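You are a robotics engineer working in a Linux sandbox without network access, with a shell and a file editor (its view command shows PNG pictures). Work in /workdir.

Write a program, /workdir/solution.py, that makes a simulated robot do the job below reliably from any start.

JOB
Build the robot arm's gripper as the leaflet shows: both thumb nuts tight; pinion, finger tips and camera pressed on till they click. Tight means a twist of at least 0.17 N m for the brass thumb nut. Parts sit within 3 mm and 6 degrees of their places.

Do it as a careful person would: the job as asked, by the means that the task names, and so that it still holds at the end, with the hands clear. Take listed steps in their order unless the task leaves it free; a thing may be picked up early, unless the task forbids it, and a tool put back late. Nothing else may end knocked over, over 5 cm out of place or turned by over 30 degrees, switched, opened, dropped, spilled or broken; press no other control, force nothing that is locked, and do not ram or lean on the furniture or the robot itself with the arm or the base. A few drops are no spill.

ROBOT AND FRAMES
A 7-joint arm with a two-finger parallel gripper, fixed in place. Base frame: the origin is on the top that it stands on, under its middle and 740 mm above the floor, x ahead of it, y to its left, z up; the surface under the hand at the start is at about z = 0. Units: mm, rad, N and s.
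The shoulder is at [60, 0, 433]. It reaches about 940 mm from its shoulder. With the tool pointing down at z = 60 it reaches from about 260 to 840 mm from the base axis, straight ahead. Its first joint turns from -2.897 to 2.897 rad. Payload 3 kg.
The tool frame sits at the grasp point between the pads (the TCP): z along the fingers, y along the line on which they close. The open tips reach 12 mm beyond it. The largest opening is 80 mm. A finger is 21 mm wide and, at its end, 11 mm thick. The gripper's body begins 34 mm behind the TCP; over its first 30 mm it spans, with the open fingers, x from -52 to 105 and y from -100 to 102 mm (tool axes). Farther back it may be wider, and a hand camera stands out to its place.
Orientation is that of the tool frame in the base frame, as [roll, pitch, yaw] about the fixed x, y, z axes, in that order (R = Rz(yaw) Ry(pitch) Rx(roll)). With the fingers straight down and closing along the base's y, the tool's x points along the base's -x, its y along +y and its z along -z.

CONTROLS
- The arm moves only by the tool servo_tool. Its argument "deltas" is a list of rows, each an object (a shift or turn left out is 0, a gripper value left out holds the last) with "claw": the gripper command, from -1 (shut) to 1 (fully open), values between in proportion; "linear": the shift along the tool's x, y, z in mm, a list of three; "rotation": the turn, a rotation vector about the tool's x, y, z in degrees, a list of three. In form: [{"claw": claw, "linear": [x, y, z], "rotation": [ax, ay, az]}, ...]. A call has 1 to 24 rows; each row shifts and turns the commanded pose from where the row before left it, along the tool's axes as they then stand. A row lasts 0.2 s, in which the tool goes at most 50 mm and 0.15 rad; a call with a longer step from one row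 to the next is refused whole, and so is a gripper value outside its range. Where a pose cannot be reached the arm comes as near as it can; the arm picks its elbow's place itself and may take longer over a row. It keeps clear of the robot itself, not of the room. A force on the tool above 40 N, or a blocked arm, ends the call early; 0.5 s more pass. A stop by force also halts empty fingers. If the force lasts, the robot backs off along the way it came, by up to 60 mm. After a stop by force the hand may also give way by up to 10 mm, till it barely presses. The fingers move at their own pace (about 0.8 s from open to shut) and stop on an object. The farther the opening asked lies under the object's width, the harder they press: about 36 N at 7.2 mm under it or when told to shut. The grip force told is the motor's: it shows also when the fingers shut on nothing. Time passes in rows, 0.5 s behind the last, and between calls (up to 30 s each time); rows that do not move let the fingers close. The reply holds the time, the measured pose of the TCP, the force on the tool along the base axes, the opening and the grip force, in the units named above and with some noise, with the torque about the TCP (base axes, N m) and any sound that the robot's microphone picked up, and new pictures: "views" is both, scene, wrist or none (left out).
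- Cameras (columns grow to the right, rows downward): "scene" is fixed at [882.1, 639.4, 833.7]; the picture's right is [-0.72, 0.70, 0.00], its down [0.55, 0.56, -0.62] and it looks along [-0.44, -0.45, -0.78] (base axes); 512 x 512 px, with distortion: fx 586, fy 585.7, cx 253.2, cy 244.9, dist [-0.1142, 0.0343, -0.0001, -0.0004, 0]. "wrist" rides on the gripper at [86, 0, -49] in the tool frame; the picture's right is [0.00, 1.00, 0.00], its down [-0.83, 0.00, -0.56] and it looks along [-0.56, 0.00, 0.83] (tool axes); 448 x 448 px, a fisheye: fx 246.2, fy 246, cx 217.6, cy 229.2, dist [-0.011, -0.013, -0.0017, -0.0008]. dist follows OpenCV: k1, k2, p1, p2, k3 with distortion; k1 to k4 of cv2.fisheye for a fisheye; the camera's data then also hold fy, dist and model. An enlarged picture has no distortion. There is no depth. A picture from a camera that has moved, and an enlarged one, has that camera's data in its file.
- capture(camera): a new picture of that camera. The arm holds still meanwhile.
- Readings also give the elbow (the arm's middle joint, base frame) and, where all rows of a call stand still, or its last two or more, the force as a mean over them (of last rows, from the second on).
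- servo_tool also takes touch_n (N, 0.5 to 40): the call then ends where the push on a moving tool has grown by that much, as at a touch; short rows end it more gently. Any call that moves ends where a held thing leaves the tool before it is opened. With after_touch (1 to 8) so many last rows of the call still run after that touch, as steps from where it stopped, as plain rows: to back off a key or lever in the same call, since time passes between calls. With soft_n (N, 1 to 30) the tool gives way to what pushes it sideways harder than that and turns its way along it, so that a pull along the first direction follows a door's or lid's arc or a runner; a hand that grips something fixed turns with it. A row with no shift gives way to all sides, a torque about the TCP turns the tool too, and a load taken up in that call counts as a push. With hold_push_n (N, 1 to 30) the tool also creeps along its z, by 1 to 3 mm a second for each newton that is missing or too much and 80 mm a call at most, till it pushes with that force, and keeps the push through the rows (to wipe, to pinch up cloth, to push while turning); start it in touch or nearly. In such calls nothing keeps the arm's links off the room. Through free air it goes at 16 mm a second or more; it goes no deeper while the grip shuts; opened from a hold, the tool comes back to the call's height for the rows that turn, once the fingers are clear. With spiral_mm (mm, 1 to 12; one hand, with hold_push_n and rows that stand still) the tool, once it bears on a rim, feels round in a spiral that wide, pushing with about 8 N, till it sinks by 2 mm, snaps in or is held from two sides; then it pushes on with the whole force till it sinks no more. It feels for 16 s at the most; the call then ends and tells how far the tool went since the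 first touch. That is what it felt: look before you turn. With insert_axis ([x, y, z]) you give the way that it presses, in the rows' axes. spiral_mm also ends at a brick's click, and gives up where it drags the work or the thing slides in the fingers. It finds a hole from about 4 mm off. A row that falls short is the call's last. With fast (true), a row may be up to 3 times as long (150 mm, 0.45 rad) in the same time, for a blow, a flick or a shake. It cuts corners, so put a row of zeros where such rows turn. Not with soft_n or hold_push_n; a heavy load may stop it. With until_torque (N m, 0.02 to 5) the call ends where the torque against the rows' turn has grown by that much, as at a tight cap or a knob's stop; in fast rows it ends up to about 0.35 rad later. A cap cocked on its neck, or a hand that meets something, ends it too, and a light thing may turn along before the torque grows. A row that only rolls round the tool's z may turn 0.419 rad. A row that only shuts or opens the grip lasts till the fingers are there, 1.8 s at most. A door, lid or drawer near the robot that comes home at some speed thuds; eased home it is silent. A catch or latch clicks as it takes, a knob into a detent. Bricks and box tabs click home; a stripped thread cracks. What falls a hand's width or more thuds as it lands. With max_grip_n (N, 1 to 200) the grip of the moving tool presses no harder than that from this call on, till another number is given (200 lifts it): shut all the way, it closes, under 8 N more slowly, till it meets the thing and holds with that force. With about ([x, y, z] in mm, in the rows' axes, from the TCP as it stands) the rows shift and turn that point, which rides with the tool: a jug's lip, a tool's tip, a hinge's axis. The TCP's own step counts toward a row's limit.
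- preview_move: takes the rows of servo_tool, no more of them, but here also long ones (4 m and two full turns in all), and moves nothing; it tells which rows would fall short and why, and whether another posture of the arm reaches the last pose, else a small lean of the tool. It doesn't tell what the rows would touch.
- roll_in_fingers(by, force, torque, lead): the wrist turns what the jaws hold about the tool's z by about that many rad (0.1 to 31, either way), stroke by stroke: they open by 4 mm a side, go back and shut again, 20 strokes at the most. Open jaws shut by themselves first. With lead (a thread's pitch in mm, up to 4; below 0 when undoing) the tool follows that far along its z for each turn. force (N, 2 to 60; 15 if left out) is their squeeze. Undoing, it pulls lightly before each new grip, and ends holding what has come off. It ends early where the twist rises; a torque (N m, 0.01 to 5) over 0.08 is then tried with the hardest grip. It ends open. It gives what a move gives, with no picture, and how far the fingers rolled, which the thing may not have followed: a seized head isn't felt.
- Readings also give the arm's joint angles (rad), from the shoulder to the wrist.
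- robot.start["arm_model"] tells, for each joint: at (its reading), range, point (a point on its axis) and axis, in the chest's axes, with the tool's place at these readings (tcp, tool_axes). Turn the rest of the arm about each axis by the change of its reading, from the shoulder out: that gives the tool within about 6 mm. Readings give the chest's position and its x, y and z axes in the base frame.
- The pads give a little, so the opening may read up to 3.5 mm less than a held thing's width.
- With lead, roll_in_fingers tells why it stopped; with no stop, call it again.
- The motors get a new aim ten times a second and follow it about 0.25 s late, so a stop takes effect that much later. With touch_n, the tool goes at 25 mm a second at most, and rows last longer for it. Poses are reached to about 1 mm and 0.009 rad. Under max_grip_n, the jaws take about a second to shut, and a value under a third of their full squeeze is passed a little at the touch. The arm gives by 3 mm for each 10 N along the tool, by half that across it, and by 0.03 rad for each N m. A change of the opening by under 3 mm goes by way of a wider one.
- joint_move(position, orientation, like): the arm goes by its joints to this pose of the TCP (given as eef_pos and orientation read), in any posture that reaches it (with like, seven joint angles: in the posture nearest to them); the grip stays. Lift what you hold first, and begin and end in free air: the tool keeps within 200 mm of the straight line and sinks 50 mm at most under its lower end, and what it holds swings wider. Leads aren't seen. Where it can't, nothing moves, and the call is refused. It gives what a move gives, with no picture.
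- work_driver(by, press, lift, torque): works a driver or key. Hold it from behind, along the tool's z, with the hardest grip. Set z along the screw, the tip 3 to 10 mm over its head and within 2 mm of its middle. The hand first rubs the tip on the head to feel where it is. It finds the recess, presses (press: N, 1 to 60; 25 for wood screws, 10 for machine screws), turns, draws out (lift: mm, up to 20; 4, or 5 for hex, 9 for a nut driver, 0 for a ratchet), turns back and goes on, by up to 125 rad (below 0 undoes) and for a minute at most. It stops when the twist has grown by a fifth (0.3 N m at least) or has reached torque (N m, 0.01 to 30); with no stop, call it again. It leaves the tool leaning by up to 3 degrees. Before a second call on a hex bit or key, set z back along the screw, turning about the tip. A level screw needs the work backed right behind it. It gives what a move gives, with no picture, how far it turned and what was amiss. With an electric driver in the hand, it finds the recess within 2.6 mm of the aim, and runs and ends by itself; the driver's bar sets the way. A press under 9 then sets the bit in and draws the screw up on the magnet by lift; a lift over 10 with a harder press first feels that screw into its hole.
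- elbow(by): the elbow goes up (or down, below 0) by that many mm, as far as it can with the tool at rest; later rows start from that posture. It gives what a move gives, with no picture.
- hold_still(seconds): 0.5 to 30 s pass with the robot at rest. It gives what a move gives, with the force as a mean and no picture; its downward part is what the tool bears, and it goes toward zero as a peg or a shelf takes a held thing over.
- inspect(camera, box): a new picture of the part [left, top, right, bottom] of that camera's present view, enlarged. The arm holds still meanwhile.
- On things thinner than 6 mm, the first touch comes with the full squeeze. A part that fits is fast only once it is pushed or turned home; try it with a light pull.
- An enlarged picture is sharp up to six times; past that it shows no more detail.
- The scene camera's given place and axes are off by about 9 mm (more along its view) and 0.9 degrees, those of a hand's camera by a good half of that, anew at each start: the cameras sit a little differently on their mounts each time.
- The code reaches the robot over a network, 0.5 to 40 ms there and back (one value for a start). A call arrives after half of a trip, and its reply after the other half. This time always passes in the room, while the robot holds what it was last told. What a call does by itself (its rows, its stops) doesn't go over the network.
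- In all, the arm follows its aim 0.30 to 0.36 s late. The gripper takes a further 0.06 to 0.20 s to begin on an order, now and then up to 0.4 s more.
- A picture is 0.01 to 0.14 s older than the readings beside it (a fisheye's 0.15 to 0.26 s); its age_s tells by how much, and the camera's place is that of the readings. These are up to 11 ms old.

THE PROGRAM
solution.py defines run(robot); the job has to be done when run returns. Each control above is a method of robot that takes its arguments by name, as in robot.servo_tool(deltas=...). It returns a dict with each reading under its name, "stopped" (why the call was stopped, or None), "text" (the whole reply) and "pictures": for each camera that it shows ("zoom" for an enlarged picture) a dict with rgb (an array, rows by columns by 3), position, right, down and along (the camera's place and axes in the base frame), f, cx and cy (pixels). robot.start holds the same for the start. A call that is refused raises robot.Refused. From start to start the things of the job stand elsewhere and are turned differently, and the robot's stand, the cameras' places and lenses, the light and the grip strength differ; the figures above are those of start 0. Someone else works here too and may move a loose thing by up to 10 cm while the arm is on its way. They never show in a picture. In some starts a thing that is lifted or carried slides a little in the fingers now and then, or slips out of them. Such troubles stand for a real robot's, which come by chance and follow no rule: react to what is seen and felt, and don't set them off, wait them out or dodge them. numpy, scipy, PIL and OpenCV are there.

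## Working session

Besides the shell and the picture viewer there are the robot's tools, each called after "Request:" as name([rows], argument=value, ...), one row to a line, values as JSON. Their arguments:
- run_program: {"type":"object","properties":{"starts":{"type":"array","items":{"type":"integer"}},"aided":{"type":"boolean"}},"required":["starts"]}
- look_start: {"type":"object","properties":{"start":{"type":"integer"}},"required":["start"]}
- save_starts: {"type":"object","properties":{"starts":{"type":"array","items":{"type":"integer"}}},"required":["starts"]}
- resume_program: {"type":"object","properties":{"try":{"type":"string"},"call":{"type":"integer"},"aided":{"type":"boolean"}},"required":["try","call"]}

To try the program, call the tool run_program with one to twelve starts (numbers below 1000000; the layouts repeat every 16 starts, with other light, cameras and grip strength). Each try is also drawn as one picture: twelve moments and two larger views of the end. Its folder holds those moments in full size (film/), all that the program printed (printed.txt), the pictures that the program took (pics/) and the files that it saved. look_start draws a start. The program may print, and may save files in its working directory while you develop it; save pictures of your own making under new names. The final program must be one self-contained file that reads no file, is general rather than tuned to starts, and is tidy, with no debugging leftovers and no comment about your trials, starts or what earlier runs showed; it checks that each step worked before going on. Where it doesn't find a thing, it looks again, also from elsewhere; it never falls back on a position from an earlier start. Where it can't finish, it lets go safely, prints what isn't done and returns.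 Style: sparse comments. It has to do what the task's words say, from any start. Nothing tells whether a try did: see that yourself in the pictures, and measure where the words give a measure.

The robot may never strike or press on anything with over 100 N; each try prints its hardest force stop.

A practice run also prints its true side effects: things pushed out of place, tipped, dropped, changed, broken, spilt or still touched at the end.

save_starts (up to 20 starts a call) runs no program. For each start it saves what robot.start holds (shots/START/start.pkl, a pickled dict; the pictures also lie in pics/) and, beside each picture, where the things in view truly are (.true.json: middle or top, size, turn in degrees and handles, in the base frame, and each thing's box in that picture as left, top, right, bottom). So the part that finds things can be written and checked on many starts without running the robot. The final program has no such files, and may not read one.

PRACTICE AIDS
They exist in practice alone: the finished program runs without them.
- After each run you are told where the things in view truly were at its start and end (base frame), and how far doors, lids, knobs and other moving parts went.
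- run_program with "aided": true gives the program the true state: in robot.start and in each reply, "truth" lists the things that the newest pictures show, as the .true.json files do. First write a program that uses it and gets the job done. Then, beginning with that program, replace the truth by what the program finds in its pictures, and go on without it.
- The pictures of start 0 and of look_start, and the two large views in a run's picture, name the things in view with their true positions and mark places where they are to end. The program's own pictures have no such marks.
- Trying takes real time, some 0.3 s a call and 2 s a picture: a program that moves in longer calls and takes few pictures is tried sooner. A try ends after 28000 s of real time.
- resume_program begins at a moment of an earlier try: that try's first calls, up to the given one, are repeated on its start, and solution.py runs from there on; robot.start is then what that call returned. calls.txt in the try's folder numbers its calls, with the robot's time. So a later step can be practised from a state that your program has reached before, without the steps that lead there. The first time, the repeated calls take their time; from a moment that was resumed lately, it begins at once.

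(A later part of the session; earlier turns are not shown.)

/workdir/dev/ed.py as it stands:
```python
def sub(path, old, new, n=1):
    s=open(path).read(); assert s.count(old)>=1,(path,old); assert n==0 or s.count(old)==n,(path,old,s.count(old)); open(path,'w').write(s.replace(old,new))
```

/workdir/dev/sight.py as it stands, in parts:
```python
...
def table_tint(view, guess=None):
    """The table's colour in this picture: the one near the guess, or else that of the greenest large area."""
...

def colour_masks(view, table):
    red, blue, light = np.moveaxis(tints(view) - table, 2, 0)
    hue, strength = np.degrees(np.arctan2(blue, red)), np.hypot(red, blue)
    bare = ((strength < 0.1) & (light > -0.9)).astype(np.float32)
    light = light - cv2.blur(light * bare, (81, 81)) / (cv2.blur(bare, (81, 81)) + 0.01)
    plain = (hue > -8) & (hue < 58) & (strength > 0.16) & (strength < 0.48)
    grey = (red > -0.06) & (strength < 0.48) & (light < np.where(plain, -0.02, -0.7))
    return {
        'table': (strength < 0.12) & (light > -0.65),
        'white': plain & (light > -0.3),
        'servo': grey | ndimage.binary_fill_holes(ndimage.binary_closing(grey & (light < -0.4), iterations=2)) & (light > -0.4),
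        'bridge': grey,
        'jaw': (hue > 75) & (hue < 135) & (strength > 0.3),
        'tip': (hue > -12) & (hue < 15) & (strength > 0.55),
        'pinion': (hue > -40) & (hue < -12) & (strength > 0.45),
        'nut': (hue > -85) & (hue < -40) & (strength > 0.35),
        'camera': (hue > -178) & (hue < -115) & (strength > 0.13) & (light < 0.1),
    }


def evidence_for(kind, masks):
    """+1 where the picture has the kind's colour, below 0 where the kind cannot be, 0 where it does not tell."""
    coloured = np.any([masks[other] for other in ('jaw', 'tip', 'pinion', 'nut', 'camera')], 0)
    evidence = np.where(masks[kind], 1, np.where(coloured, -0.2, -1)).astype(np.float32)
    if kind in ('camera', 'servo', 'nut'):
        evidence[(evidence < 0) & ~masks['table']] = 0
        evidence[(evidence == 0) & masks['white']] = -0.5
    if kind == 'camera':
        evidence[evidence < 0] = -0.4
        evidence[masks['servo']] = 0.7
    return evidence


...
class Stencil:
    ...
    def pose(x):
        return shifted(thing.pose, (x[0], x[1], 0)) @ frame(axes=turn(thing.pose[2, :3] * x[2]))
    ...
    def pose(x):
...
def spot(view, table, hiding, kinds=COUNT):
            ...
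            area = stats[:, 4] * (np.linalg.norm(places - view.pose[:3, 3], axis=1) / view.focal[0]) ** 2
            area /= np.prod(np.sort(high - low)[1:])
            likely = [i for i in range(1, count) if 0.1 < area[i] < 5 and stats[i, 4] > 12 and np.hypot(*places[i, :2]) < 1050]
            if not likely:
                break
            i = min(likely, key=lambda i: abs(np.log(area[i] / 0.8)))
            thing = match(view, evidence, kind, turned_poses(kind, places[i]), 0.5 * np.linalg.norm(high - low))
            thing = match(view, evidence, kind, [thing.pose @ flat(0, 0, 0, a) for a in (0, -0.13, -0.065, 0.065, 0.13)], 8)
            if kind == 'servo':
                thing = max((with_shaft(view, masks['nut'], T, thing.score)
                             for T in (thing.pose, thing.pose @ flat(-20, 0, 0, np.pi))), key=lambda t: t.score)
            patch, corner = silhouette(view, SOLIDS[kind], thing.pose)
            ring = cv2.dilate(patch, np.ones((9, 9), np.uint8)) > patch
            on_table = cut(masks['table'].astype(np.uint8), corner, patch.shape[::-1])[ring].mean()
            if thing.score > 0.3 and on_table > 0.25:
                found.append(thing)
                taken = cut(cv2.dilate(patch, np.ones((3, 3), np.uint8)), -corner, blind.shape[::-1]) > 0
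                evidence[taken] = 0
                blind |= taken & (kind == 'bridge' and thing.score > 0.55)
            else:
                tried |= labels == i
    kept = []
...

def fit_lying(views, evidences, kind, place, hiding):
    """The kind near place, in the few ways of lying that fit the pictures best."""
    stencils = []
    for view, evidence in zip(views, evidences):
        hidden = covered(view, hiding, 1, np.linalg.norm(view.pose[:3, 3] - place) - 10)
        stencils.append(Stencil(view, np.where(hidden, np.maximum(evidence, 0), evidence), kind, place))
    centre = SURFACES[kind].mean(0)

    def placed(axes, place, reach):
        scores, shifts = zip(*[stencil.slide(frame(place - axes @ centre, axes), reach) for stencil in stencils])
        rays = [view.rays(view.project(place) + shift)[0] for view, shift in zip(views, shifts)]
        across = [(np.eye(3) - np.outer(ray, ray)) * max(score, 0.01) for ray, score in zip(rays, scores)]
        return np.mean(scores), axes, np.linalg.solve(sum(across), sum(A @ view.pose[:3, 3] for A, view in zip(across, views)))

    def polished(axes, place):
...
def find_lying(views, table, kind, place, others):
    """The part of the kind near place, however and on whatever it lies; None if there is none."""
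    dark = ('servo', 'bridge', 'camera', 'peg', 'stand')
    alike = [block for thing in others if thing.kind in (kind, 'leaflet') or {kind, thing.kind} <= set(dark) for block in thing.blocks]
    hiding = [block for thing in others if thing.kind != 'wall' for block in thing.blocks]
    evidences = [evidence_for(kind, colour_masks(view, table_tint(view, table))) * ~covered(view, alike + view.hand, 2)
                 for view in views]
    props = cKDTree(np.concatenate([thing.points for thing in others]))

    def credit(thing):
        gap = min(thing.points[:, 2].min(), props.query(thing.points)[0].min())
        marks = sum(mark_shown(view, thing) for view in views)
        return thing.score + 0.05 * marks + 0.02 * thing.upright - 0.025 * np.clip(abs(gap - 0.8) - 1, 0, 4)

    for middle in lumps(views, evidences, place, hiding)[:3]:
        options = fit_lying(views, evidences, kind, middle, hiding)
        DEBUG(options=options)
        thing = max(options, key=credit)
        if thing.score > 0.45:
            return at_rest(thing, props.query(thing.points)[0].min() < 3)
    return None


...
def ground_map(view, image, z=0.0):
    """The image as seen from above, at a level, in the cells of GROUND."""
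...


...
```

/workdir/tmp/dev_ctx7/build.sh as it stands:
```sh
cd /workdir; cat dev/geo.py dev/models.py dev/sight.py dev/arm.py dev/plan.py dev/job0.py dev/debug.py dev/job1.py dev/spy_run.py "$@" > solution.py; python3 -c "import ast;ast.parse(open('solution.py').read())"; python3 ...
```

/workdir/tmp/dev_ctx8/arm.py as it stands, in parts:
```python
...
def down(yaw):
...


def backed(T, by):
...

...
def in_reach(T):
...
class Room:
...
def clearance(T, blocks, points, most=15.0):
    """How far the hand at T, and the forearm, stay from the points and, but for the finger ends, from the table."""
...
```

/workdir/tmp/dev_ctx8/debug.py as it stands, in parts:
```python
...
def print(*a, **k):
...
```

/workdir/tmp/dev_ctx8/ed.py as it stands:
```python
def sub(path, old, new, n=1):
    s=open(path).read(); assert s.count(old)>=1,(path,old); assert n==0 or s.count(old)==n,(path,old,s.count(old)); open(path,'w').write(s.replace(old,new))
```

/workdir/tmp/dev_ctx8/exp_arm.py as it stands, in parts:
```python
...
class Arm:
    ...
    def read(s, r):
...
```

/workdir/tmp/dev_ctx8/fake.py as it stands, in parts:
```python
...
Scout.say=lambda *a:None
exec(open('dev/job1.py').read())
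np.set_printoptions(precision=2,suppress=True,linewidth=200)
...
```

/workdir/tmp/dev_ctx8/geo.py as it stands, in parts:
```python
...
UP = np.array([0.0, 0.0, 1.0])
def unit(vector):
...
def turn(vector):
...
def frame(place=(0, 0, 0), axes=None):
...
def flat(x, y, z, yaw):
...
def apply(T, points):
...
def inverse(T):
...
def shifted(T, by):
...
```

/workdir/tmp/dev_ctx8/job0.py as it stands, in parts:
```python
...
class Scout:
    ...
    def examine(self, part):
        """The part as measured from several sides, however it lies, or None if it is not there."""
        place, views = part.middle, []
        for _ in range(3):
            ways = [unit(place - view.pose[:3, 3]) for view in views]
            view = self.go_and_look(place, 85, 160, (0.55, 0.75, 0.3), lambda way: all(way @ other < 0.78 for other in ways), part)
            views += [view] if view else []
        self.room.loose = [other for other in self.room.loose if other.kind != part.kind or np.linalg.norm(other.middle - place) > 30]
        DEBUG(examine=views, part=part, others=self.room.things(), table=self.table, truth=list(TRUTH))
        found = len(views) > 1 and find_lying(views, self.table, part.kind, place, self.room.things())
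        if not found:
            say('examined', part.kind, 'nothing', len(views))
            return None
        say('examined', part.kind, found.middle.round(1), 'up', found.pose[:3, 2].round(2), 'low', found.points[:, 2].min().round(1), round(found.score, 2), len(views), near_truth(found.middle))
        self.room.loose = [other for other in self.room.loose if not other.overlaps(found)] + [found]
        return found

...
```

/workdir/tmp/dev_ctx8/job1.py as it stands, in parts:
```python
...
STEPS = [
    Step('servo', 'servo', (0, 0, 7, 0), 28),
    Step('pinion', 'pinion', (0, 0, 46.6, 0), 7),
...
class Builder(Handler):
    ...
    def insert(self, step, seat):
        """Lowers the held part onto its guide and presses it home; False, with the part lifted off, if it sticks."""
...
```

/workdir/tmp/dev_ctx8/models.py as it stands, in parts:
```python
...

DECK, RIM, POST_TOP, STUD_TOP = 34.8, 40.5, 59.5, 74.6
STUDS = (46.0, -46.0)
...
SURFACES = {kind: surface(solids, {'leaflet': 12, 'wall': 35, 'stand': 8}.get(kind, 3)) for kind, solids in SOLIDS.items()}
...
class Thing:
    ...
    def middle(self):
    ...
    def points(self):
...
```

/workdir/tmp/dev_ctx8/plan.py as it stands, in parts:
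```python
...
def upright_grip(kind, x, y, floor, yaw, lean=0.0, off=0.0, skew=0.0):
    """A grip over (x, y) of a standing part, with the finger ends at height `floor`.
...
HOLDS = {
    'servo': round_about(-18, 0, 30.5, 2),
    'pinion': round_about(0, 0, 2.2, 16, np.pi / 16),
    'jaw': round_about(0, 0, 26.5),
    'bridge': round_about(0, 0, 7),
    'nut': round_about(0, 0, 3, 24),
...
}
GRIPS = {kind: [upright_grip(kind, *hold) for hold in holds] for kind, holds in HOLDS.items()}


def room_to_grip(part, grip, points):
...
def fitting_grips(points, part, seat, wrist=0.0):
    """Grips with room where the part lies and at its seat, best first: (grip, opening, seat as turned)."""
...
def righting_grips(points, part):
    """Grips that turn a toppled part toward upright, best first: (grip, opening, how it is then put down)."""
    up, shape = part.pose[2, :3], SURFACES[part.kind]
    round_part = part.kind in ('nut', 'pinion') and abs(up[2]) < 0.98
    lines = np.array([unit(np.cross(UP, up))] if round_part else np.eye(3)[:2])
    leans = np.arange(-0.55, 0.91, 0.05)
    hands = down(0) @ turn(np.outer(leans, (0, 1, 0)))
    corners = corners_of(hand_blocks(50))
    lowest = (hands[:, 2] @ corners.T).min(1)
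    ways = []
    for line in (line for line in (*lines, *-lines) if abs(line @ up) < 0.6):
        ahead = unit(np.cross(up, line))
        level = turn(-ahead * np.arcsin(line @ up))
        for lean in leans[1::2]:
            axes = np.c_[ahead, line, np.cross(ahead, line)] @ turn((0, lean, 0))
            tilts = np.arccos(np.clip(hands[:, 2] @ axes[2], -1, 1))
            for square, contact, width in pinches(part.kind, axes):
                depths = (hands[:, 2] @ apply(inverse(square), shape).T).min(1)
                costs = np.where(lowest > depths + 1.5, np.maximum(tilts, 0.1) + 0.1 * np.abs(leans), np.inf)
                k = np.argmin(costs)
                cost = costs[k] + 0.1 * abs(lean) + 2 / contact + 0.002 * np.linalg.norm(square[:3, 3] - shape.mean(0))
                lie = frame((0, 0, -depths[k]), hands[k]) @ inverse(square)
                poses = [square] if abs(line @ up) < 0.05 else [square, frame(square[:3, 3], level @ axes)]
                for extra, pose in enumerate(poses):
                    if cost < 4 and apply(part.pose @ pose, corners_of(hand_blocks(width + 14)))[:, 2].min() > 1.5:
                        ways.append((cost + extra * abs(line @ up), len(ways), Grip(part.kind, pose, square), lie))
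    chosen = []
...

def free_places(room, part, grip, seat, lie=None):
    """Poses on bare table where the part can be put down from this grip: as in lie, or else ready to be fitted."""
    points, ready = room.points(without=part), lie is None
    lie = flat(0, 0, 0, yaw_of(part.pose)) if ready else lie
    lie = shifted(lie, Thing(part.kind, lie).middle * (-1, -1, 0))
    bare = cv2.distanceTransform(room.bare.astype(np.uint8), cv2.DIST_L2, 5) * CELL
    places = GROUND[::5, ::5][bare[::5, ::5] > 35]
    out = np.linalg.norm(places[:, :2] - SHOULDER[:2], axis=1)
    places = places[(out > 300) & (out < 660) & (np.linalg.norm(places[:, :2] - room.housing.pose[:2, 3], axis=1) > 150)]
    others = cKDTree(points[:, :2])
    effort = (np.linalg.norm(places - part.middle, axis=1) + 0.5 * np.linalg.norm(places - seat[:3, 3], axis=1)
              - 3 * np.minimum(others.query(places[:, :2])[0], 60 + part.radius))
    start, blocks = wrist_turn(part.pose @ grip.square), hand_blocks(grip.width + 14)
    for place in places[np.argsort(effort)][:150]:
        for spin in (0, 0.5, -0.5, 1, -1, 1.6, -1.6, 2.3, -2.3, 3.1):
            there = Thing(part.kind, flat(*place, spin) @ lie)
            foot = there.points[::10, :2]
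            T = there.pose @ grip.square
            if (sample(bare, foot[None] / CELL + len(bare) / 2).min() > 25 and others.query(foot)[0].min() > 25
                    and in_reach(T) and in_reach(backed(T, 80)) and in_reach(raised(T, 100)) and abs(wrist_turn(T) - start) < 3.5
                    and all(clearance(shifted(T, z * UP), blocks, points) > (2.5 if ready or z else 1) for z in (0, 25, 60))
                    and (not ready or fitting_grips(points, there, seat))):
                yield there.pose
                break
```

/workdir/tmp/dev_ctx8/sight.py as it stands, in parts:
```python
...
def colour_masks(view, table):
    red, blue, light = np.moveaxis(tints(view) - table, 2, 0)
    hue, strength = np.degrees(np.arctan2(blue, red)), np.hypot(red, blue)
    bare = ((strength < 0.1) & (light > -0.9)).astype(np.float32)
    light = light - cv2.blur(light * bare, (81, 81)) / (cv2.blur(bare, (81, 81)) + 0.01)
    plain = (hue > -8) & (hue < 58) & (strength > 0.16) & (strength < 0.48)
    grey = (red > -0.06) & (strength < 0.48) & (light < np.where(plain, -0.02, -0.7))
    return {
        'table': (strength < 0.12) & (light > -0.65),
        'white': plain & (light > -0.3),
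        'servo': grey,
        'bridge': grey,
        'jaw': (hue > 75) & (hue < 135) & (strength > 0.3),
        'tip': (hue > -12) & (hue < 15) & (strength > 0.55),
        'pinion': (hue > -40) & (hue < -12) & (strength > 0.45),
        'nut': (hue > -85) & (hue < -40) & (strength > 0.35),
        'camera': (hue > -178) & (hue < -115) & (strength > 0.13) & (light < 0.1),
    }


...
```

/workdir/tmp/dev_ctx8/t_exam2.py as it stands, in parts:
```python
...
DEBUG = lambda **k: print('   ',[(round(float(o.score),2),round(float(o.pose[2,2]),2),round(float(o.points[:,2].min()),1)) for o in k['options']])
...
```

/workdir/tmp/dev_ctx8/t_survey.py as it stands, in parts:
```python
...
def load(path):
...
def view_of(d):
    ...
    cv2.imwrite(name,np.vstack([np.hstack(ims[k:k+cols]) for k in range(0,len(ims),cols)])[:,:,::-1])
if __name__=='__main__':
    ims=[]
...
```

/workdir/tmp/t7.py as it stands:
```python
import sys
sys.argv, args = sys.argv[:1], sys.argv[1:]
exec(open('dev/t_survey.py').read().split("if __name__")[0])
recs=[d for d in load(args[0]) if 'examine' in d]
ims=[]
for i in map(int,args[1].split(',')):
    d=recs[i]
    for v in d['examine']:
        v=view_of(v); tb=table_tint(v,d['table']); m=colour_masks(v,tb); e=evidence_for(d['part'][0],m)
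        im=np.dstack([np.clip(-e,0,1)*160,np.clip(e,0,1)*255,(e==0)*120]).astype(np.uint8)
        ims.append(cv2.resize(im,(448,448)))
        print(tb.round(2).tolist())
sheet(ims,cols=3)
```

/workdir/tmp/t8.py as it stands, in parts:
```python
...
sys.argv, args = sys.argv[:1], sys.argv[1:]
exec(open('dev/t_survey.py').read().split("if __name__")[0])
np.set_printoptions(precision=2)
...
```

```bash
cd /workdir; cp tmp/dev_ctx8/sight.py dev/sight.py; python3 - <<'EOF'
import sys; sys.path.insert(0,'dev')
from ed import sub
sub('dev/sight.py',"""def colour_masks(view, table):
""","""def enclosed(mask, most):
    \"\"\"The holes in the mask that have fewer than so many pixels.\"\"\"
    holes, _ = ndimage.label(ndimage.binary_fill_holes(mask) & ~mask)
    return (np.bincount(holes.ravel()) < most)[holes]


def colour_masks(view, table):
""")
sub('dev/sight.py',"""    return {
        'table': (strength""","""    sticker = enclosed(grey, (35 * view.focal[0] / view.pose[2, 3]) ** 2) & (strength > 0.12)
    return {
        'table': (strength""")
sub('dev/sight.py',"""        'servo': grey,
""","""        'servo': grey | sticker,
""")
sub('dev/sight.py',"""    if kind == 'camera':
        evidence[evidence < 0] = -0.4
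        evidence[masks['servo']] = 0.7
""","""    if kind == 'servo':
        evidence[(evidence == 0) & masks['white']] = -0.4
    if kind == 'camera':
        evidence[evidence < 0] = -0.4
        evidence[masks['bridge']] = 0.7
""")
EOF
python3 tmp/t7.py runs/048_start95/log.pkl 0,7,8 >/dev/null; python3 dev/t_exam2.py runs/048_start95/log.pkl,runs/046_start65/log.pkl,runs/046_start66/log.pkl,runs/046_start73/log.pkl servo 2>&1 | cut -c1-170
```

```text
    [(0.47, -0.01, -9.4), (0.4, -0.26, -9.4), (0.39, 0.11, -17.9), (0.39, 0.3, -8.5), (0.34, 0.72, -24.6), (0.36, -0.05, -19.9), (0.45, -0.04, -9.5), (0.38, 0.03, -10.9)]
0 servo (array([166. , 343. ,  15.4]), array([ 0.9, -0.4, -0. ]), np.float64(0.45)) [([163.0, 342.0, 10.0], 90)] 7.3
    [(0.36, -0.02, -20.8), (0.38, -0.04, -22.2), (0.35, 0.25, -15.8), (0.41, -0.02, -20.8), (0.34, -0.15, -22.2), (0.45, -0.11, -24.3), (0.34, -0.53, -20.9), (0.33, 0.15,
    [(0.53, -0.39, -11.0), (0.38, 0.74, 5.8), (0.58, 0.04, -12.3), (0.23, 0.99, -11.7), (0.39, 0.15, 3.7), (0.35, -0.69, 11.7), (0.53, 0.32, -6.6), (0.42, -0.76, 2.0)]
    [(0.11, -0.74, -21.0), (0.13, 1.0, -16.1), (0.09, 0.27, -24.1), (0.08, 0.77, -20.5), (0.06, -0.76, -18.2), (0.11, 0.81, -29.6), (0.14, -0.03, -26.7), (0.11, 1.0, -16.
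1 servo None [([337.0, 399.0, 12.0], 0)] 20.6
    [(0.52, -0.24, -10.3), (0.37, -0.24, -2.8), (0.29, 0.65, 17.3), (0.38, 1.0, 3.6), (0.31, 0.15, 12.7), (0.34, 0.63, -0.9), (0.54, -0.27, -10.1), (0.44, -0.99, -4.0)]
2 servo (array([249.1, 446. ,  28. ]), array([ 0.7,  0.7, -0.3]), np.float64(0.54)) [([337.0, 399.0, 12.0], 0)] 6.8
    [(0.36, -0.81, -26.3), (0.37, 0.76, -28.1), (0.37, -0.48, -31.3), (0.37, 0.34, -16.0), (0.56, -0.0, -1.9), (0.38, -0.79, -32.5), (0.46, 0.12, -2.9), (0.27, 0.54, -26.
3 servo (array([162.8, 342.5,  11.1]), array([-0.4, -0.9, -0. ]), np.float64(0.56)) [([163.0, 342.0, 10.0], 90)] 7.1
    [(0.47, -0.11, -12.9), (0.41, 0.49, -20.3), (0.43, -0.41, -21.1), (0.5, 0.02, -26.3), (0.46, -0.06, -13.3), (0.47, -0.04, -24.9), (0.51, 0.0, -24.7), (0.6, 0.1, -4.6)
4 servo (array([131.2, 365.2,  14.9]), array([ 0.5, -0.8,  0.1]), np.float64(0.6)) [([132.0, 365.0, 10.0], 90)] 7.0
    [(0.46, -0.06, -12.2), (0.46, 0.02, -11.1), (0.42, 0.4, -22.4), (0.47, -0.04, -26.8), (0.44, -0.46, -19.9), (0.5, -0.06, -25.9), (0.75, 0.02, -2.1), (0.5, 0.26, -13.2
5 servo (array([106.7, 364.8,  10.8]), array([ 0.5, -0.8,  0. ]), np.float64(0.75)) [([107.0, 365.0, 10.0], 90)] 6.9
    [(0.53, -0.07, -9.4), (0.49, -0.02, -26.9), (0.41, -0.48, -21.8), (0.49, 0.01, -26.4), (0.42, 0.5, -19.9), (0.46, -0.04, -12.1), (0.74, -0.02, -1.4), (0.49, 0.3, -12.
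6 servo (array([109. , 361.2,  10.2]), array([ 0.5, -0.8, -0. ]), np.float64(0.74)) [([109.0, 361.0, 10.0], 90)] 6.9
    [(0.5, 0.03, -11.6), (0.52, -0.04, -12.6), (0.41, -0.32, -20.6), (0.44, 0.35, -19.0), (0.51, -0.0, -12.3), (0.5, 0.03, -25.4), (0.47, -0.59, -6.7), (0.51, -0.03, -26.
7 servo (array([108.5, 359.5,  16.8]), array([ 0.3, -0.7, -0.6]), np.float64(0.47)) [([108.0, 361.0, 10.0], 90)] 6.9
    [(0.35, 0.64, 14.0), (0.35, 0.28, 11.4), (0.38, 0.12, 7.6), (0.36, 0.29, 8.0), (0.4, 1.0, 15.3), (0.28, 0.25, 12.0), (0.3, -0.18, 14.0), (0.37, -0.36, 4.3)]
    [(0.01, 0.98, -14.8), (0.02, 0.79, -18.9), (0.0, 0.92, -21.2), (0.05, -0.61, -27.3), (0.05, -0.6, -27.4), (0.03, 0.24, -24.3), (0.0, -0.16, -25.4), (0.03, 0.95, -20.7
8 servo None [([337.0, 399.0, 12.0], 0)] 12.7
    [(0.33, 0.68, 12.9), (0.59, 0.11, -9.7), (0.3, 0.03, 7.5), (0.38, 0.98, 11.0), (0.38, -0.68, 12.3), (0.43, 0.44, -2.6), (0.37, 0.71, 4.8), (0.31, 0.42, 4.5)]
9 servo (array([251.3, 448.7,  26.4]), array([0.7, 0.7, 0.1]), np.float64(0.59)) [([337.0, 399.0, 12.0], 0)] 6.9
    [(0.29, 0.63, 16.7), (0.3, -0.1, 10.3), (0.45, 0.34, -4.0), (0.23, 0.13, 12.0), (0.34, 0.98, 11.4), (0.39, 0.18, 0.6), (0.26, -0.11, 9.9), (0.53, -0.39, -8.8)]
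10 servo (array([247.9, 445.5,  27.4]), array([-0.6, -0.7, -0.4]), np.float64(0.53)) [([337.0, 399.0, 12.0], 0)] 6.6
11 servo None [([221.0, 302.0, 8.0], 0)] 0.6
12 servo None [([221.0, 302.0, 8.0], 0)] 0.8
    [(0.34, 0.0, 16.6), (0.35, 0.01, 16.9), (0.38, 0.92, 25.6), (0.31, 0.52, 25.4), (0.31, 0.42, 25.1), (0.33, -0.94, 23.8), (0.34, 0.03, 17.1), (0.39, -0.28, 3.2)]
13 servo None [([337.0, 399.0, 12.0], 0)] 6.9
    [(0.32, 0.11, 13.1), (0.32, -0.01, 16.5), (0.38, 0.9, 23.6), (0.35, -0.94, 21.7), (0.26, 0.37, 21.3), (0.28, 0.55, 20.9), (0.31, 0.3, 20.0), (0.34, -0.25, 15.7)]
14 servo None [([337.0, 399.0, 12.0], 0)] 7.1
    [(0.36, 0.0, 14.3), (0.3, -0.03, 12.8), (0.37, 0.9, 23.2), (0.37, -0.93, 20.4), (0.27, 0.28, 19.4), (0.26, 0.34, 21.0), (0.31, -0.35, 16.1), (0.26, 0.35, 21.7)]
15 servo None [([337.0, 399.0, 12.0], 0)] 7.2
    [(0.3, -0.04, 13.9), (0.36, -0.02, 16.8), (0.35, 0.93, 25.9), (0.31, -0.81, 23.0), (0.28, 0.55, 20.5), (0.31, 0.29, 18.2), (0.32, -0.28, 16.8), (0.32, -0.09, 0.2)]
16 servo None [([337.0, 399.0, 12.0], 0)] 7.0
    [(0.33, -0.09, 15.5), (0.33, 0.03, 16.9), (0.38, 0.9, 23.2), (0.33, -0.94, 22.3), (0.28, 0.55, 20.8), (0.31, 0.43, 23.4), (0.31, -0.35, 16.8), (0.33, -0.12, 14.5)]
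17 servo None [([337.0, 399.0, 12.0], 0)] 7.0
    [(0.32, 0.19, 13.6), (0.35, -0.24, 11.8), (0.33, 0.05, 5.0), (0.3, 0.98, 13.8), (0.39, -0.12, 3.7), (0.3, -0.59, 16.6), (0.37, -0.69, 11.5), (0.33, -0.15, 11.3)]
    [(-0.03, 0.98, -16.2), (0.01, 0.4, -44.0), (-0.03, 0.27, -45.1), (-0.03, 0.99, -18.1), (0.0, -0.7, -21.5), (-0.03, 0.69, -14.6), (0.02, 0.48, -23.0), (-0.02, 0.99, -1
18 servo None [([337.0, 399.0, 12.0], 0)] 13.2
    [(0.69, 1.0, -0.4), (0.48, 0.18, -8.0), (0.41, 0.8, -1.0), (0.53, 0.07, -9.5), (0.4, 0.63, -1.6), (0.46, -0.83, -6.3), (0.48, -0.84, -6.4), (0.45, 0.45, -8.5)]
19 servo (array([523.2, 325.1,  23.1]), array([0., 0., 1.]), np.float64(0.69)) [([523.0, 325.0, 23.0], 0)] 6.9
    [(0.73, -0.06, 33.5), (0.5, -0.27, 23.3), (0.52, -0.52, 26.9), (0.5, -0.66, 15.3), (0.53, 0.23, 26.8), (0.53, 0.66, 27.3), (0.51, -0.44, 26.7), (0.5, -0.49, 29.5)]
20 servo (array([450.3, 236.4,  48.4]), array([ 0.9, -0.4, -0.1]), np.float64(0.73)) [([450.0, 236.0, 49.0], 95)] 7.1
    [(0.46, 0.11, -12.5), (0.79, -0.0, -0.4), (0.47, -0.01, -21.5), (0.46, -0.08, -11.4), (0.8, -0.0, -0.4), (0.39, -0.17, -17.0), (0.43, 0.59, -18.5), (0.42, 0.28, -19.8
21 servo (array([513. , 425.9,  10.1]), array([-1. ,  0.3, -0. ]), np.float64(0.8)) [([513.0, 426.0, 10.0], 90)] 6.9
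    [(0.48, -0.03, -16.7), (0.79, 0.01, -0.7), (0.43, 0.11, -15.4), (0.5, -0.06, -13.4), (0.57, -0.63, -9.9), (0.49, -0.01, -12.7), (0.43, -0.0, -15.5), (0.55, -0.23, -15
22 servo (array([491. , 428.1,  10.4]), array([-1. ,  0.3,  0. ]), np.float64(0.79)) [([491.0, 428.0, 10.0], 90)] 6.9
    [(0.36, 0.83, -2.9), (0.36, 0.65, -1.7), (0.41, -0.84, -5.9), (0.4, -0.81, -6.2), (0.68, 1.0, -0.8), (0.48, 0.03, -10.3), (0.45, 0.02, -10.6), (0.68, 1.0, -0.7)]
23 servo (array([502.1, 425.6,  23.1]), array([0., 0., 1.]), np.float64(0.68)) [([502.0, 426.0, 23.0], 0)] 6.9
    [(0.42, 0.18, -12.0), (0.43, -0.23, -15.8), (0.44, 0.21, -9.1), (0.78, 0.01, -1.0), (0.45, -0.19, -16.7), (0.46, 0.13, -20.1), (0.78, 0.0, -0.8), (0.51, 0.84, -11.3)]
24 servo (array([789.5,  45.2,  10.6]), array([ 0.7, -0.7,  0. ]), np.float64(0.78)) [([790.0, 45.0, 10.0], 90)] 7.0
```

```bash
cd /workdir; python3 - <<'EOF'
import sys; sys.path.insert(0,'dev')
from ed import sub
sub('dev/sight.py',"""def fit_lying(views, evidences, kind, place, hiding):
""","""def sunk(points, housing):
    \"\"\"How deep the points would lie in the table or in the housing's body.\"\"\"
    x, y, z = apply(inverse(housing.pose), points).T
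    beside_pocket = np.max([np.abs(x + 10) - 20.5, np.abs(y) - 10.5, POCKET_FLOOR - z], 0)
    return max(-points[:, 2].min(), np.min([66 - np.abs(x), 57 - np.abs(y), DECK - z, beside_pocket], 0).max(), 0)


def fit_lying(views, evidences, kind, place, hiding, housing):
""")
sub('dev/sight.py',"""        return np.mean(scores), axes, np.linalg.solve(sum(across), sum(A @ view.pose[:3, 3] for A, view in zip(across, views)))
""","""        place = np.linalg.solve(sum(across), sum(A @ view.pose[:3, 3] for A, view in zip(across, views)))
        depth = sunk((SURFACES[kind][::5] - centre) @ axes.T + place, housing)
        return np.mean(scores) - 0.02 * max(depth - 5, 0), axes, place
""")
sub('dev/sight.py',"""    props = cKDTree(np.concatenate([thing.points for thing in others]))
""","""    props = cKDTree(np.concatenate([thing.points for thing in others]))
    housing = next(thing for thing in others if thing.kind == 'housing')
""")
sub('dev/sight.py',"""        options = fit_lying(views, evidences, kind, middle, hiding)
        DEBUG(options=options)
        thing = max(options, key=credit)
        if thing.score > 0.45:
""","""        options = [thing for thing in fit_lying(views, evidences, kind, middle, hiding, housing) if sunk(thing.points, housing) < 7]
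        DEBUG(options=options)
        thing = max(options, key=credit, default=None)
        if thing and thing.score > 0.45 and credit(thing) > 0.36:
""")
sub('dev/models.py',"DECK, RIM, POST_TOP, STUD_TOP = 34.8, 40.5, 59.5, 74.6","POCKET_FLOOR, DECK, RIM, POST_TOP, STUD_TOP = 7.0, 34.8, 40.5, 59.5, 74.6")
sub('dev/job1.py',"(0, 0, 7, 0), 28)","(0, 0, POCKET_FLOOR, 0), 28)")
EOF
python3 dev/t_exam2.py runs/048_start95/log.pkl,runs/046_start65/log.pkl,runs/046_start66/log.pkl,runs/046_start73/log.pkl servo 2>&1 | cut -c1-170
```

```text
    [(0.61, -0.07, -3.0), (0.39, 0.08, -5.5), (0.38, -0.12, -5.1), (0.31, 0.26, -6.2)]
0 servo (array([162.3, 341.9,  11. ]), array([-0.4, -0.9, -0.1]), np.float64(0.61)) [([163.0, 342.0, 10.0], 90)] 7.7
    [(0.33, 0.24, -6.3), (0.37, 0.16, -4.0), (0.35, 0.06, -4.1), (0.34, 0.11, -3.2), (0.37, -0.06, -5.4), (0.38, -0.06, -4.8)]
    [(0.37, -0.69, 12.4), (0.28, -0.16, 9.3), (0.35, 0.56, 4.9), (0.3, -0.92, 13.1), (0.27, 0.22, 13.8), (0.26, 0.63, 21.8), (0.37, 1.0, 9.6), (0.39, 0.99, 9.9)]
    [(-0.09, -0.04, -6.6), (-0.06, 0.12, -6.4), (-0.09, 0.73, -5.4), (-0.14, -0.28, -4.5), (-0.1, 0.0, -4.2)]
1 servo None [([337.0, 399.0, 12.0], 0)] 20.2
    [(0.29, 0.65, 17.3), (0.44, 1.0, 2.4), (0.31, 0.15, 12.7), (0.36, -0.67, 13.2), (0.36, -0.76, 9.9), (0.28, -0.1, 10.3), (0.28, 0.59, 17.2)]
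    [(0.25, -0.38, -5.1), (0.24, 0.31, -5.9), (0.27, -0.34, -6.0), (0.16, -0.75, 0.2)]
2 servo None [([337.0, 399.0, 12.0], 0)] 13.3
    [(0.47, 0.08, -2.4), (0.47, 0.07, -2.6), (0.25, 0.37, -6.6), (0.63, 0.0, -1.9), (0.36, -0.11, -2.3), (0.57, -0.0, -1.9), (0.5, -0.02, -2.4), (0.41, 0.18, -2.7)]
3 servo (array([162.5, 342.6,  10.7]), array([-0.4, -0.9,  0. ]), np.float64(0.63)) [([163.0, 342.0, 10.0], 90)] 7.3
    [(0.73, -0.0, -1.3), (0.5, 0.25, -4.9), (0.73, -0.03, -1.5), (0.49, -0.01, -2.5), (0.74, 0.02, -1.6), (0.66, -0.05, -1.9), (0.48, 0.01, -1.9)]
4 servo (array([131.6, 364.7,  10.4]), array([ 0.5, -0.8,  0. ]), np.float64(0.74)) [([132.0, 365.0, 10.0], 90)] 7.1
    [(0.7, -0.03, -1.9), (0.52, 0.19, -4.6), (0.72, 0.02, -2.0), (0.51, -0.01, -2.3), (0.75, 0.0, -1.6)]
5 servo (array([106.7, 364.8,  10.9]), array([ 0.5, -0.8,  0. ]), np.float64(0.72)) [([107.0, 365.0, 10.0], 90)] 7.1
    [(0.75, 0.01, -1.7), (0.54, 0.15, -4.5), (0.7, 0.01, -1.6), (0.63, -0.19, -4.2), (0.55, 0.05, -2.7)]
6 servo (array([109. , 361.2,  10.5]), array([ 0.5, -0.8,  0. ]), np.float64(0.75)) [([109.0, 361.0, 10.0], 90)] 7.1
    [(0.4, 0.53, -6.0), (0.51, -0.36, -4.0), (0.49, 0.16, -5.0), (0.49, -0.46, -5.5), (0.74, 0.02, -1.7)]
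7 servo (array([108. , 360.8,  10.5]), array([ 0.6, -0.8,  0. ]), np.float64(0.74)) [([108.0, 361.0, 10.0], 90)] 7.3
    [(0.32, 0.61, 18.2), (0.35, 0.28, 11.4), (0.38, 0.12, 7.6), (0.36, 0.29, 8.0), (0.4, 1.0, 15.3), (0.28, 0.25, 12.0), (0.39, -0.42, 6.4), (0.43, -0.32, 6.5)]
    []
8 servo None [([337.0, 399.0, 12.0], 0)] 13.4
    [(0.26, 0.73, 18.3), (0.38, 0.98, 11.0), (0.38, -0.68, 12.3), (0.3, -0.92, 14.2), (0.3, 0.57, 16.3), (0.3, 0.58, 16.5), (0.25, 0.67, 12.7)]
    [(-0.12, 0.15, 1.9), (-0.08, 0.08, -6.6), (-0.09, 0.87, -4.8), (-0.12, 0.61, -4.3), (-0.07, 0.17, -4.9), (-0.11, -0.25, -5.9), (-0.12, -0.28, -5.3)]
9 servo None [([337.0, 399.0, 12.0], 0)] 13.8
    [(0.3, -0.1, 10.3), (0.34, 0.98, 11.4), (0.29, 0.57, 16.6), (0.26, -0.11, 9.9), (0.28, 0.61, 16.4), (0.29, -0.92, 15.3)]
    [(0.06, 0.38, -6.0), (0.08, 0.99, -7.0), (0.05, 0.68, -5.1)]
    [(0.41, 0.15, -5.4), (0.45, -0.19, -4.4), (0.34, 0.31, -4.7), (0.28, -0.23, -4.0), (0.36, 0.28, -5.1), (0.28, -0.23, -5.6), (0.49, 0.05, 0.7)]
10 servo None [([337.0, 399.0, 12.0], 0)] 20.1
11 servo None [([221.0, 302.0, 8.0], 0)] 0.7
12 servo None [([221.0, 302.0, 8.0], 0)] 0.8
    [(0.34, 0.0, 16.6), (0.35, 0.01, 16.9), (0.38, 0.92, 25.6), (0.31, 0.52, 25.4), (0.31, 0.42, 25.1), (0.33, -0.94, 23.8), (0.35, -0.86, 14.7), (0.28, -0.45, 20.6)]
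13 servo None [([337.0, 399.0, 12.0], 0)] 7.0
    [(0.32, 0.11, 13.1), (0.32, -0.01, 16.5), (0.38, 0.9, 23.6), (0.38, -0.94, 20.9), (0.28, 0.3, 21.0), (0.28, 0.55, 20.9), (0.34, -0.25, 15.7), (0.29, -0.82, 17.0)]
14 servo None [([337.0, 399.0, 12.0], 0)] 7.0
    [(0.36, 0.0, 14.3), (0.3, -0.03, 12.8), (0.37, 0.9, 23.2), (0.37, -0.93, 20.4), (0.27, 0.28, 19.4), (0.26, 0.34, 21.0), (0.32, -0.08, 14.3), (0.29, -0.76, 17.5)]
15 servo None [([337.0, 399.0, 12.0], 0)] 7.6
    [(0.3, -0.04, 13.9), (0.36, -0.02, 16.8), (0.35, 0.93, 25.9), (0.31, -0.81, 23.0), (0.28, 0.55, 20.5), (0.27, 0.28, 21.0), (0.35, -0.59, 11.4), (0.26, -0.25, 15.8)]
16 servo None [([337.0, 399.0, 12.0], 0)] 7.2
    [(0.33, -0.09, 15.5), (0.33, 0.03, 16.9), (0.38, 0.9, 23.2), (0.33, -0.94, 22.3), (0.28, 0.55, 20.8), (0.31, 0.4, 23.6), (0.31, -0.08, 14.8), (0.3, -0.26, 16.2)]
17 servo None [([337.0, 399.0, 12.0], 0)] 7.1
    [(0.32, 0.19, 13.6), (0.35, -0.24, 11.8), (0.3, 0.98, 13.8), (0.28, -0.75, 18.4), (0.36, -0.69, 11.9), (0.39, 0.01, 0.7)]
    [(-0.08, 0.22, -4.9), (-0.08, 0.28, -3.7), (-0.04, 0.24, -5.5), (-0.06, -0.02, -5.2)]
18 servo None [([337.0, 399.0, 12.0], 0)] 13.8
    [(0.69, 1.0, -0.4), (0.41, 0.8, -1.0), (0.4, 0.63, -1.6), (0.46, -0.84, -3.2), (0.48, -0.84, -6.4), (0.41, 0.79, -0.5)]
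19 servo (array([523.2, 325.1,  23.1]), array([0., 0., 1.]), np.float64(0.69)) [([523.0, 325.0, 23.0], 0)] 7.2
    [(0.73, -0.06, 33.5), (0.52, -0.52, 26.9), (0.51, -0.44, 26.7), (0.52, 0.46, 27.4), (0.5, 0.2, 27.9), (0.52, -0.28, 28.9), (0.59, -0.08, 33.4), (0.74, -0.07, 33.0)]
20 servo (array([450.3, 236.4,  48.3]), array([ 0.9, -0.4, -0.1]), np.float64(0.74)) [([450.0, 236.0, 49.0], 95)] 7.3
    [(0.79, -0.0, -0.4), (0.79, -0.0, -0.4), (0.5, 0.02, -6.1), (0.55, 0.11, -1.8), (0.51, 0.07, -4.8), (0.58, -0.0, -0.6), (0.73, -0.0, -0.5), (0.79, -0.0, -0.5)]
21 servo (array([513. , 425.9,  10.1]), array([-1. ,  0.3, -0. ]), np.float64(0.79)) [([513.0, 426.0, 10.0], 90)] 7.2
    [(0.79, 0.0, -0.5), (0.47, 0.09, -5.0), (0.54, -0.25, -5.2), (0.74, 0.02, -0.7), (0.5, 0.03, -6.0), (0.51, -0.29, -5.7), (0.6, -0.04, -1.3)]
22 servo (array([491. , 428.1,  10.2]), array([-1. ,  0.3,  0. ]), np.float64(0.79)) [([491.0, 428.0, 10.0], 90)] 7.4
    [(0.36, 0.83, -2.9), (0.36, 0.65, -1.7), (0.41, -0.84, -5.9), (0.35, -0.73, -3.4), (0.68, 1.0, -0.8), (0.68, 1.0, -0.7), (0.35, 0.84, -2.1), (0.32, -0.36, -4.3)]
23 servo (array([502.1, 425.6,  23.1]), array([0., 0., 1.]), np.float64(0.68)) [([502.0, 426.0, 23.0], 0)] 7.4
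    [(0.78, 0.0, -0.5), (0.43, -0.52, -5.3), (0.78, 0.01, -0.9), (0.38, 0.75, -3.1), (0.55, -0.01, -2.0), (0.47, 0.05, -2.5), (0.5, -0.08, -3.7)]
24 servo (array([789.5,  45.2,  10.2]), array([ 0.7, -0.7,  0. ]), np.float64(0.78)) [([790.0, 45.0, 10.0], 90)] 7.5
```

```bash
cd /workdir; cat > dev/t_exam3.py <<'EOF'
import sys,glob
sys.argv, args = sys.argv[:1], sys.argv[1:]
exec(open('dev/t_survey.py').read().split("if __name__")[0])
DEBUG = lambda **k: None
for path in sorted(glob.glob(args[0])):
    said=[l for l in open(path.replace('log.pkl','say.txt')) if l.startswith('examined')]
    recs=[d for d in load(path) if 'examine' in d]
    for d,l in zip(recs,said):
        if len(d['examine'])<2 or d['part'][0]=='servo': continue
        views = [view_of(v) for v in d['examine']]; part = Thing(*d['part'])
        f = find_lying(views, d['table'], part.kind, part.middle, [Thing(*t) for t in d['others']])
        t = sorted(d['truth'], key=lambda t: np.linalg.norm(np.array(t['centre']) - (f or part).middle))[:1]
        err = f and t and (round(float(np.linalg.norm(np.array(t[0]['centre'])-f.middle)),1), round(float(np.degrees(np.arccos(np.clip(f.pose[2,2],-1,1))))), t[0]['tilt'], round(float(f.score),2))
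        print(path.split('/')[1], part.kind, err, '| was', 'nothing' if 'nothing' in l else re.search(r'up (\[.*?\])',l)[1], flush=True)
EOF
ls runs/*/log.pkl | wc -l; python3 dev/t_exam3.py 'runs/*/log.pkl' 2>&1 | cut -c1-150
```

```text
55
Traceback (most recent call last):
  File "/workdir/dev/t_exam3.py", line 6, in <module>
    said=[l for l in open(path.replace('log.pkl','say.txt')) if l.startswith('examined')]
                     ~~~~^^^^^^^^^^^^^^^^^^^^^^^^^^^^^^^^^^^
FileNotFoundError: [Errno 2] No such file or directory: 'runs/012_start0/say.txt'
```

```bash
cd /workdir; python3 dev/t_exam3.py 'runs/04*/log.pkl' 2>&1 | cut -c1-150
```

```text
046_start64 nut (0.5, 0, 0, 0.9) | was [0. 0. 1.]
046_start64 nut (0.2, 0, 0, 0.87) | was [0. 0. 1.]
046_start68 jaw (0.7, 0, 0, 0.86) | was [0. 0. 1.]
046_start68 jaw (0.7, 0, 0, 0.86) | was [0. 0. 1.]
046_start68 jaw (0.9, 0, 0, 0.85) | was [0. 0. 1.]
046_start68 nut (0.9, 176, 180, 0.93) | was [ 0.03 -0.06 -1.  ]
046_start68 nut (1.0, 89, 90, 0.82) | was [-0.91 -0.42  0.01]
046_start68 nut (0.4, 0, 0, 0.9) | was [0. 0. 1.]
046_start68 nut (0.8, 0, 0, 0.89) | was [0. 0. 1.]
046_start71 jaw (0.7, 0, 0, 0.85) | was [0. 0. 1.]
046_start71 nut (1.3, 0, 0, 0.88) | was [0. 0. 1.]
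046_start71 nut (0.4, 0, 0, 0.9) | was [0. 0. 1.]
047_start67 jaw (0.7, 0, 0, 0.85) | was [0. 0. 1.]
047_start73 jaw (0.9, 0, 0, 0.86) | was [0. 0. 1.]
047_start79 jaw (1.2, 31, 31, 0.9) | was [0.02 0.51 0.86]
047_start79 jaw (1.0, 31, 31, 0.86) | was [-0.42  0.29  0.86]
047_start79 jaw (0.8, 0, 0, 0.85) | was [0. 0. 1.]
047_start79 jaw (0.7, 0, 0, 0.85) | was [0. 0. 1.]
047_start79 jaw (0.7, 0, 0, 0.85) | was [0. 0. 1.]
047_start79 jaw (0.6, 90, 90, 0.9) | was [ 0.15  0.99 -0.01]
047_start79 jaw (0.9, 0, 0, 0.83) | was [0. 0. 1.]
047_start80 bridge None | was nothing
047_start80 bridge None | was nothing
047_start82 nut (0.8, 177, 180, 0.86) | was [ 0.05 -0.   -1.  ]
047_start82 nut (1.2, 90, 90, 0.84) | was [-0.84  0.55 -0.  ]
047_start82 nut (0.2, 0, 0, 0.88) | was [0. 0. 1.]
047_start82 nut (0.3, 0, 0, 0.88) | was [0. 0. 1.]
048_start86 jaw (0.8, 0, 0, 0.79) | was [0. 0. 1.]
048_start88 tip (0.6, 0, 0, 0.89) | was [0. 0. 1.]
048_start89 jaw None | was nothing
048_start92 bridge None | was nothing
048_start92 bridge (0.6, 15, 15, 0.66) | was [-0.17 -0.61 -0.78]
048_start92 bridge (0.6, 15, 15, 0.65) | was [-0.17  0.19  0.97]
048_start92 bridge (0.6, 0, 0, 0.83) | was [0. 0. 1.]
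048_start93 tip (0.4, 0, 0, 0.88) | was [0. 0. 1.]
048_start94 pinion None | was nothing
048_start94 pinion (1.0, 0, 0, 0.9) | was [0. 0. 1.]
048_start94 jaw (0.4, 90, 90, 0.85) | was [0.37 0.93 0.01]
048_start94 jaw (0.6, 0, 0, 0.84) | was [0. 0. 1.]
048_start94 jaw (0.7, 0, 0, 0.86) | was [0. 0. 1.]
048_start94 bridge (0.1, 0, 0, 0.85) | was [0. 0. 1.]
048_start94 nut (0.9, 0, 0, 0.88) | was [0. 0. 1.]
048_start94 nut (0.5, 0, 0, 0.88) | was [0. 0. 1.]
```

```bash
cd /workdir; python3 - <<'EOF'
import sys; sys.path.insert(0,'dev')
from ed import sub
sub('dev/plan.py',"""def free_places(room, part, grip, seat, lie=None):
""","""def can_lean_back(T, blocks, points):
    \"\"\"Whether the hand could come again leaning fully the other way, as it must to tip a part up further.\"\"\"
    again = shifted(T, 15 * UP) @ frame(axes=turn((0, LEANS[0 if T[2, 0] > 0 else -1] - np.arcsin(T[2, 0]), 0)))
    return in_reach(again) and in_reach(backed(again, 40)) and clearance(again, blocks, points) > 5


def free_places(room, part, grip, seat, lie=None):
""")
sub('dev/plan.py',"""                    and (not ready or fitting_grips(points, there, seat))):
""","""                    and (fitting_grips(points, there, seat) if ready else lie[2, 2] > np.cos(0.3) or can_lean_back(T, blocks, points))):
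""")
sub('dev/plan.py',"""    leans = np.arange(-0.55, 0.91, 0.05)
    hands = down(0) @ turn(np.outer(leans, (0, 1, 0)))
""","""    hands = down(0) @ turn(np.outer(LEANS, (0, 1, 0)))
""")
sub('dev/plan.py',"for lean in leans[1::2]:","for lean in LEANS[1::2]:")
sub('dev/plan.py',"0.1 * np.abs(leans), np.inf)","0.1 * np.abs(LEANS), np.inf)")
sub('dev/plan.py',"""GRIPS = {kind: [upright_grip(kind, *hold) for hold in holds] for kind, holds in HOLDS.items()}
""","""GRIPS = {kind: [upright_grip(kind, *hold) for hold in holds] for kind, holds in HOLDS.items()}
LEANS = np.arange(-0.55, 0.91, 0.05)  # toward its camera, the hand meets the table sooner
""")
EOF
cat > tmp/t9.py <<'EOF'
import sys
sys.argv, args = sys.argv[:1], sys.argv[1:]
exec(open('dev/t_survey.py').read().split("if __name__")[0]); exec(open('dev/plan.py').read())
DEBUG = lambda **k: None
np.set_printoptions(precision=2)
L=list(load(args[0]))
room=Room()
for d in L:
    if 'survey' in d:
        v=view_of(d['survey']); room.bare |= ground_map(v, colour_masks(v, table_tint(v))['table']) > 0.5
recs=[d for d in L if 'examine' in d]
for i in map(int,args[1].split(',')):
    d=recs[i]; others=[Thing(*t) for t in d['others']]
    part=find_lying([view_of(v) for v in d['examine']], d['table'], d['part'][0], Thing(*d['part']).middle, others)
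    room.fixed=others; room.housing=next(t for t in others if t.kind=='housing'); seat=room.housing.pose@flat(0,0,7,0)
    for k in range(3):
        t0=time.time()
        for grip,opening,lie in islice(righting_grips(room.points(),part),15):
            there=next(free_places(room,part,grip,seat,lie),None)
            if there is not None: break
        else: print('none'); break
        print(i,part.middle,part.pose[:3,2],grip.note,'->',there[:3,3],round(time.time()-t0,1))
        if there[2,2]>np.cos(0.3): break
        ax=unit(np.cross(UP,there[:3,2])); R=turn(ax*(np.pi/2-np.arccos(there[2,2])))
        m=Thing(part.kind,there).middle
        P=frame(axes=R@there[:3,:3]); q=Thing(part.kind,P); P=shifted(P,np.r_[(m-q.middle)[:2]+12*unit(there[:2,2]),-q.points[:,2].min()])
        part=Thing(part.kind,P)
EOF
python3 tmp/t9.py runs/048_start95/log.pkl 0,4,5,6
```

```text
none
4 [131.64 364.69  10.43] [ 0.53 -0.85  0.02] (np.float64(0.67), 'lean', np.float64(0.2), 'left', np.float64(0.45)) -> [196.09 613.7    4.17] 1.3
4 [210.45 594.09  10.  ] [ 0.87 -0.49  0.  ] (np.float64(0.47), 'lean', np.float64(0.5), 'left', np.float64(0.22)) -> [200.52 611.19   2.08] 1.1
5 [106.67 364.83  10.86] [ 0.54 -0.84  0.02] (np.float64(0.66), 'lean', np.float64(0.2), 'left', np.float64(0.45)) -> [196.05 613.56   4.1 ] 1.3
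5 [210.53 594.24  10.  ] [ 0.88 -0.48  0.  ] (np.float64(0.5), 'lean', np.float64(0.4), 'left', np.float64(0.27)) -> [199.38 611.74   2.54] 1.1
6 [108.99 361.19  10.5 ] [ 0.53 -0.85  0.01] (np.float64(0.66), 'lean', np.float64(0.2), 'left', np.float64(0.46)) -> [196.01 613.73   4.2 ] 1.3
6 [210.45 594.11  10.  ] [ 0.87 -0.49  0.  ] (np.float64(0.47), 'lean', np.float64(0.5), 'left', np.float64(0.22)) -> [200.5  611.2    2.08] 1.1
```

```bash
cd /workdir; cat >> tmp/t9.py <<'EOF'
d=recs[0]; others=[Thing(*t) for t in d['others']]
part=find_lying([view_of(v) for v in d['examine']], d['table'], d['part'][0], Thing(*d['part']).middle, others); room.fixed=others
print([(t.kind,t.middle[:2]) for t in others[5:]], part.middle, part.pose[:3,2])
for grip,opening,lie in islice(righting_grips(room.points(),part),15): print(grip.note, next(free_places(room,part,grip,seat,lie),None) is not None)
EOF
python3 tmp/t9.py runs/048_start95/log.pkl 3
```

```text
3 [162.51 342.61  10.69] [-0.39 -0.92  0.  ] (np.float64(0.72), 'lean', np.float64(0.2), 'left', np.float64(0.47)) -> [243.85 638.09   4.29] 1.5
3 [261.2  620.68  10.  ] [ 0.93 -0.36 -0.  ] (np.float64(0.76), 'lean', np.float64(0.2), 'left', np.float64(0.47)) -> [243.82 638.1    4.31] 1.4
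3 [261.2  620.68  10.  ] [ 0.93 -0.36  0.  ] (np.float64(0.76), 'lean', np.float64(0.2), 'left', np.float64(0.47)) -> [243.82 638.1    4.31] 1.4
[('pinion', array([306.84, 581.1 ])), ('jaw', array([536.74, 661.51])), ('jaw', array([402.15, 748.89])), ('nut', array([-47.37, 295.47])), ('bridge', array([222.34, 304.11])), ('tip', array([260.71, 133.03])), ('tip', array([338.68, 399.5 ])), ('nut', array([ 29.65, 337.85])), ('camera', array([123.02, 267.4 ]))] [162.32 341.92  11.02] [-0.39 -0.92 -0.07]
(np.float64(0.82), 'lean', np.float64(0.1), 'left', np.float64(0.64)) False
(np.float64(1.02), 'lean', np.float64(0.1), 'left', np.float64(0.84)) False
(np.float64(1.13), 'lean', np.float64(0.2), 'left', np.float64(0.89)) False
(np.float64(1.22), 'lean', np.float64(0.0), 'left', np.float64(1.09)) False
(np.float64(1.24), 'lean', np.float64(0.3), 'left', np.float64(1.04)) False
(np.float64(1.46), 'lean', np.float64(0.2), 'left', np.float64(1.29)) False
(np.float64(1.63), 'lean', np.float64(0.5), 'left', np.float64(1.24)) False
```

```bash
cd /workdir; cat > tmp/t10.py <<'EOF'
exec(open('dev/t_survey.py').read().split("if __name__")[0]); exec(open('dev/plan.py').read())
for r in (320,400,480,560,640):
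    print('r',r)
    for lean in (-0.55,-0.4,0.5,0.7,0.9):
        s=''
        for w in np.arange(-1.8,3.5,0.2):
            T=frame((60+r,0,25),down(w+np.pi)@turn((0,lean,0)))
            s+='#' if in_reach(T) and in_reach(backed(T,60)) else '+' if in_reach(T) else '.'
        print(f'  {lean:5.2f} {s}')
EOF
python3 tmp/t10.py
```

```text
r 320
  -0.55 #.................#########
  -0.40 ###.............###########
   0.50 ..###############..........
   0.70 .#################.........
   0.90 .#################.........
r 400
  -0.55 ##...............##########
  -0.40 ####...........############
   0.50 .#################.........
   0.70 .#################.........
   0.90 ###################........
r 480
  -0.55 ###.............###########
  -0.40 #######.....###############
   0.50 ###################........
   0.70 ###################........
   0.90 ###################........
r 560
  -0.55 ####...........############
  -0.40 ###########################
   0.50 ########################..+
   0.70 ###################........
   0.90 #######+++++#######........
r 640
  -0.55 #######################++++
  -0.40 ###########################
   0.50 ###########################
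   0.70 #####+.......+######.......
   0.90 ####+.........+#####.......
```

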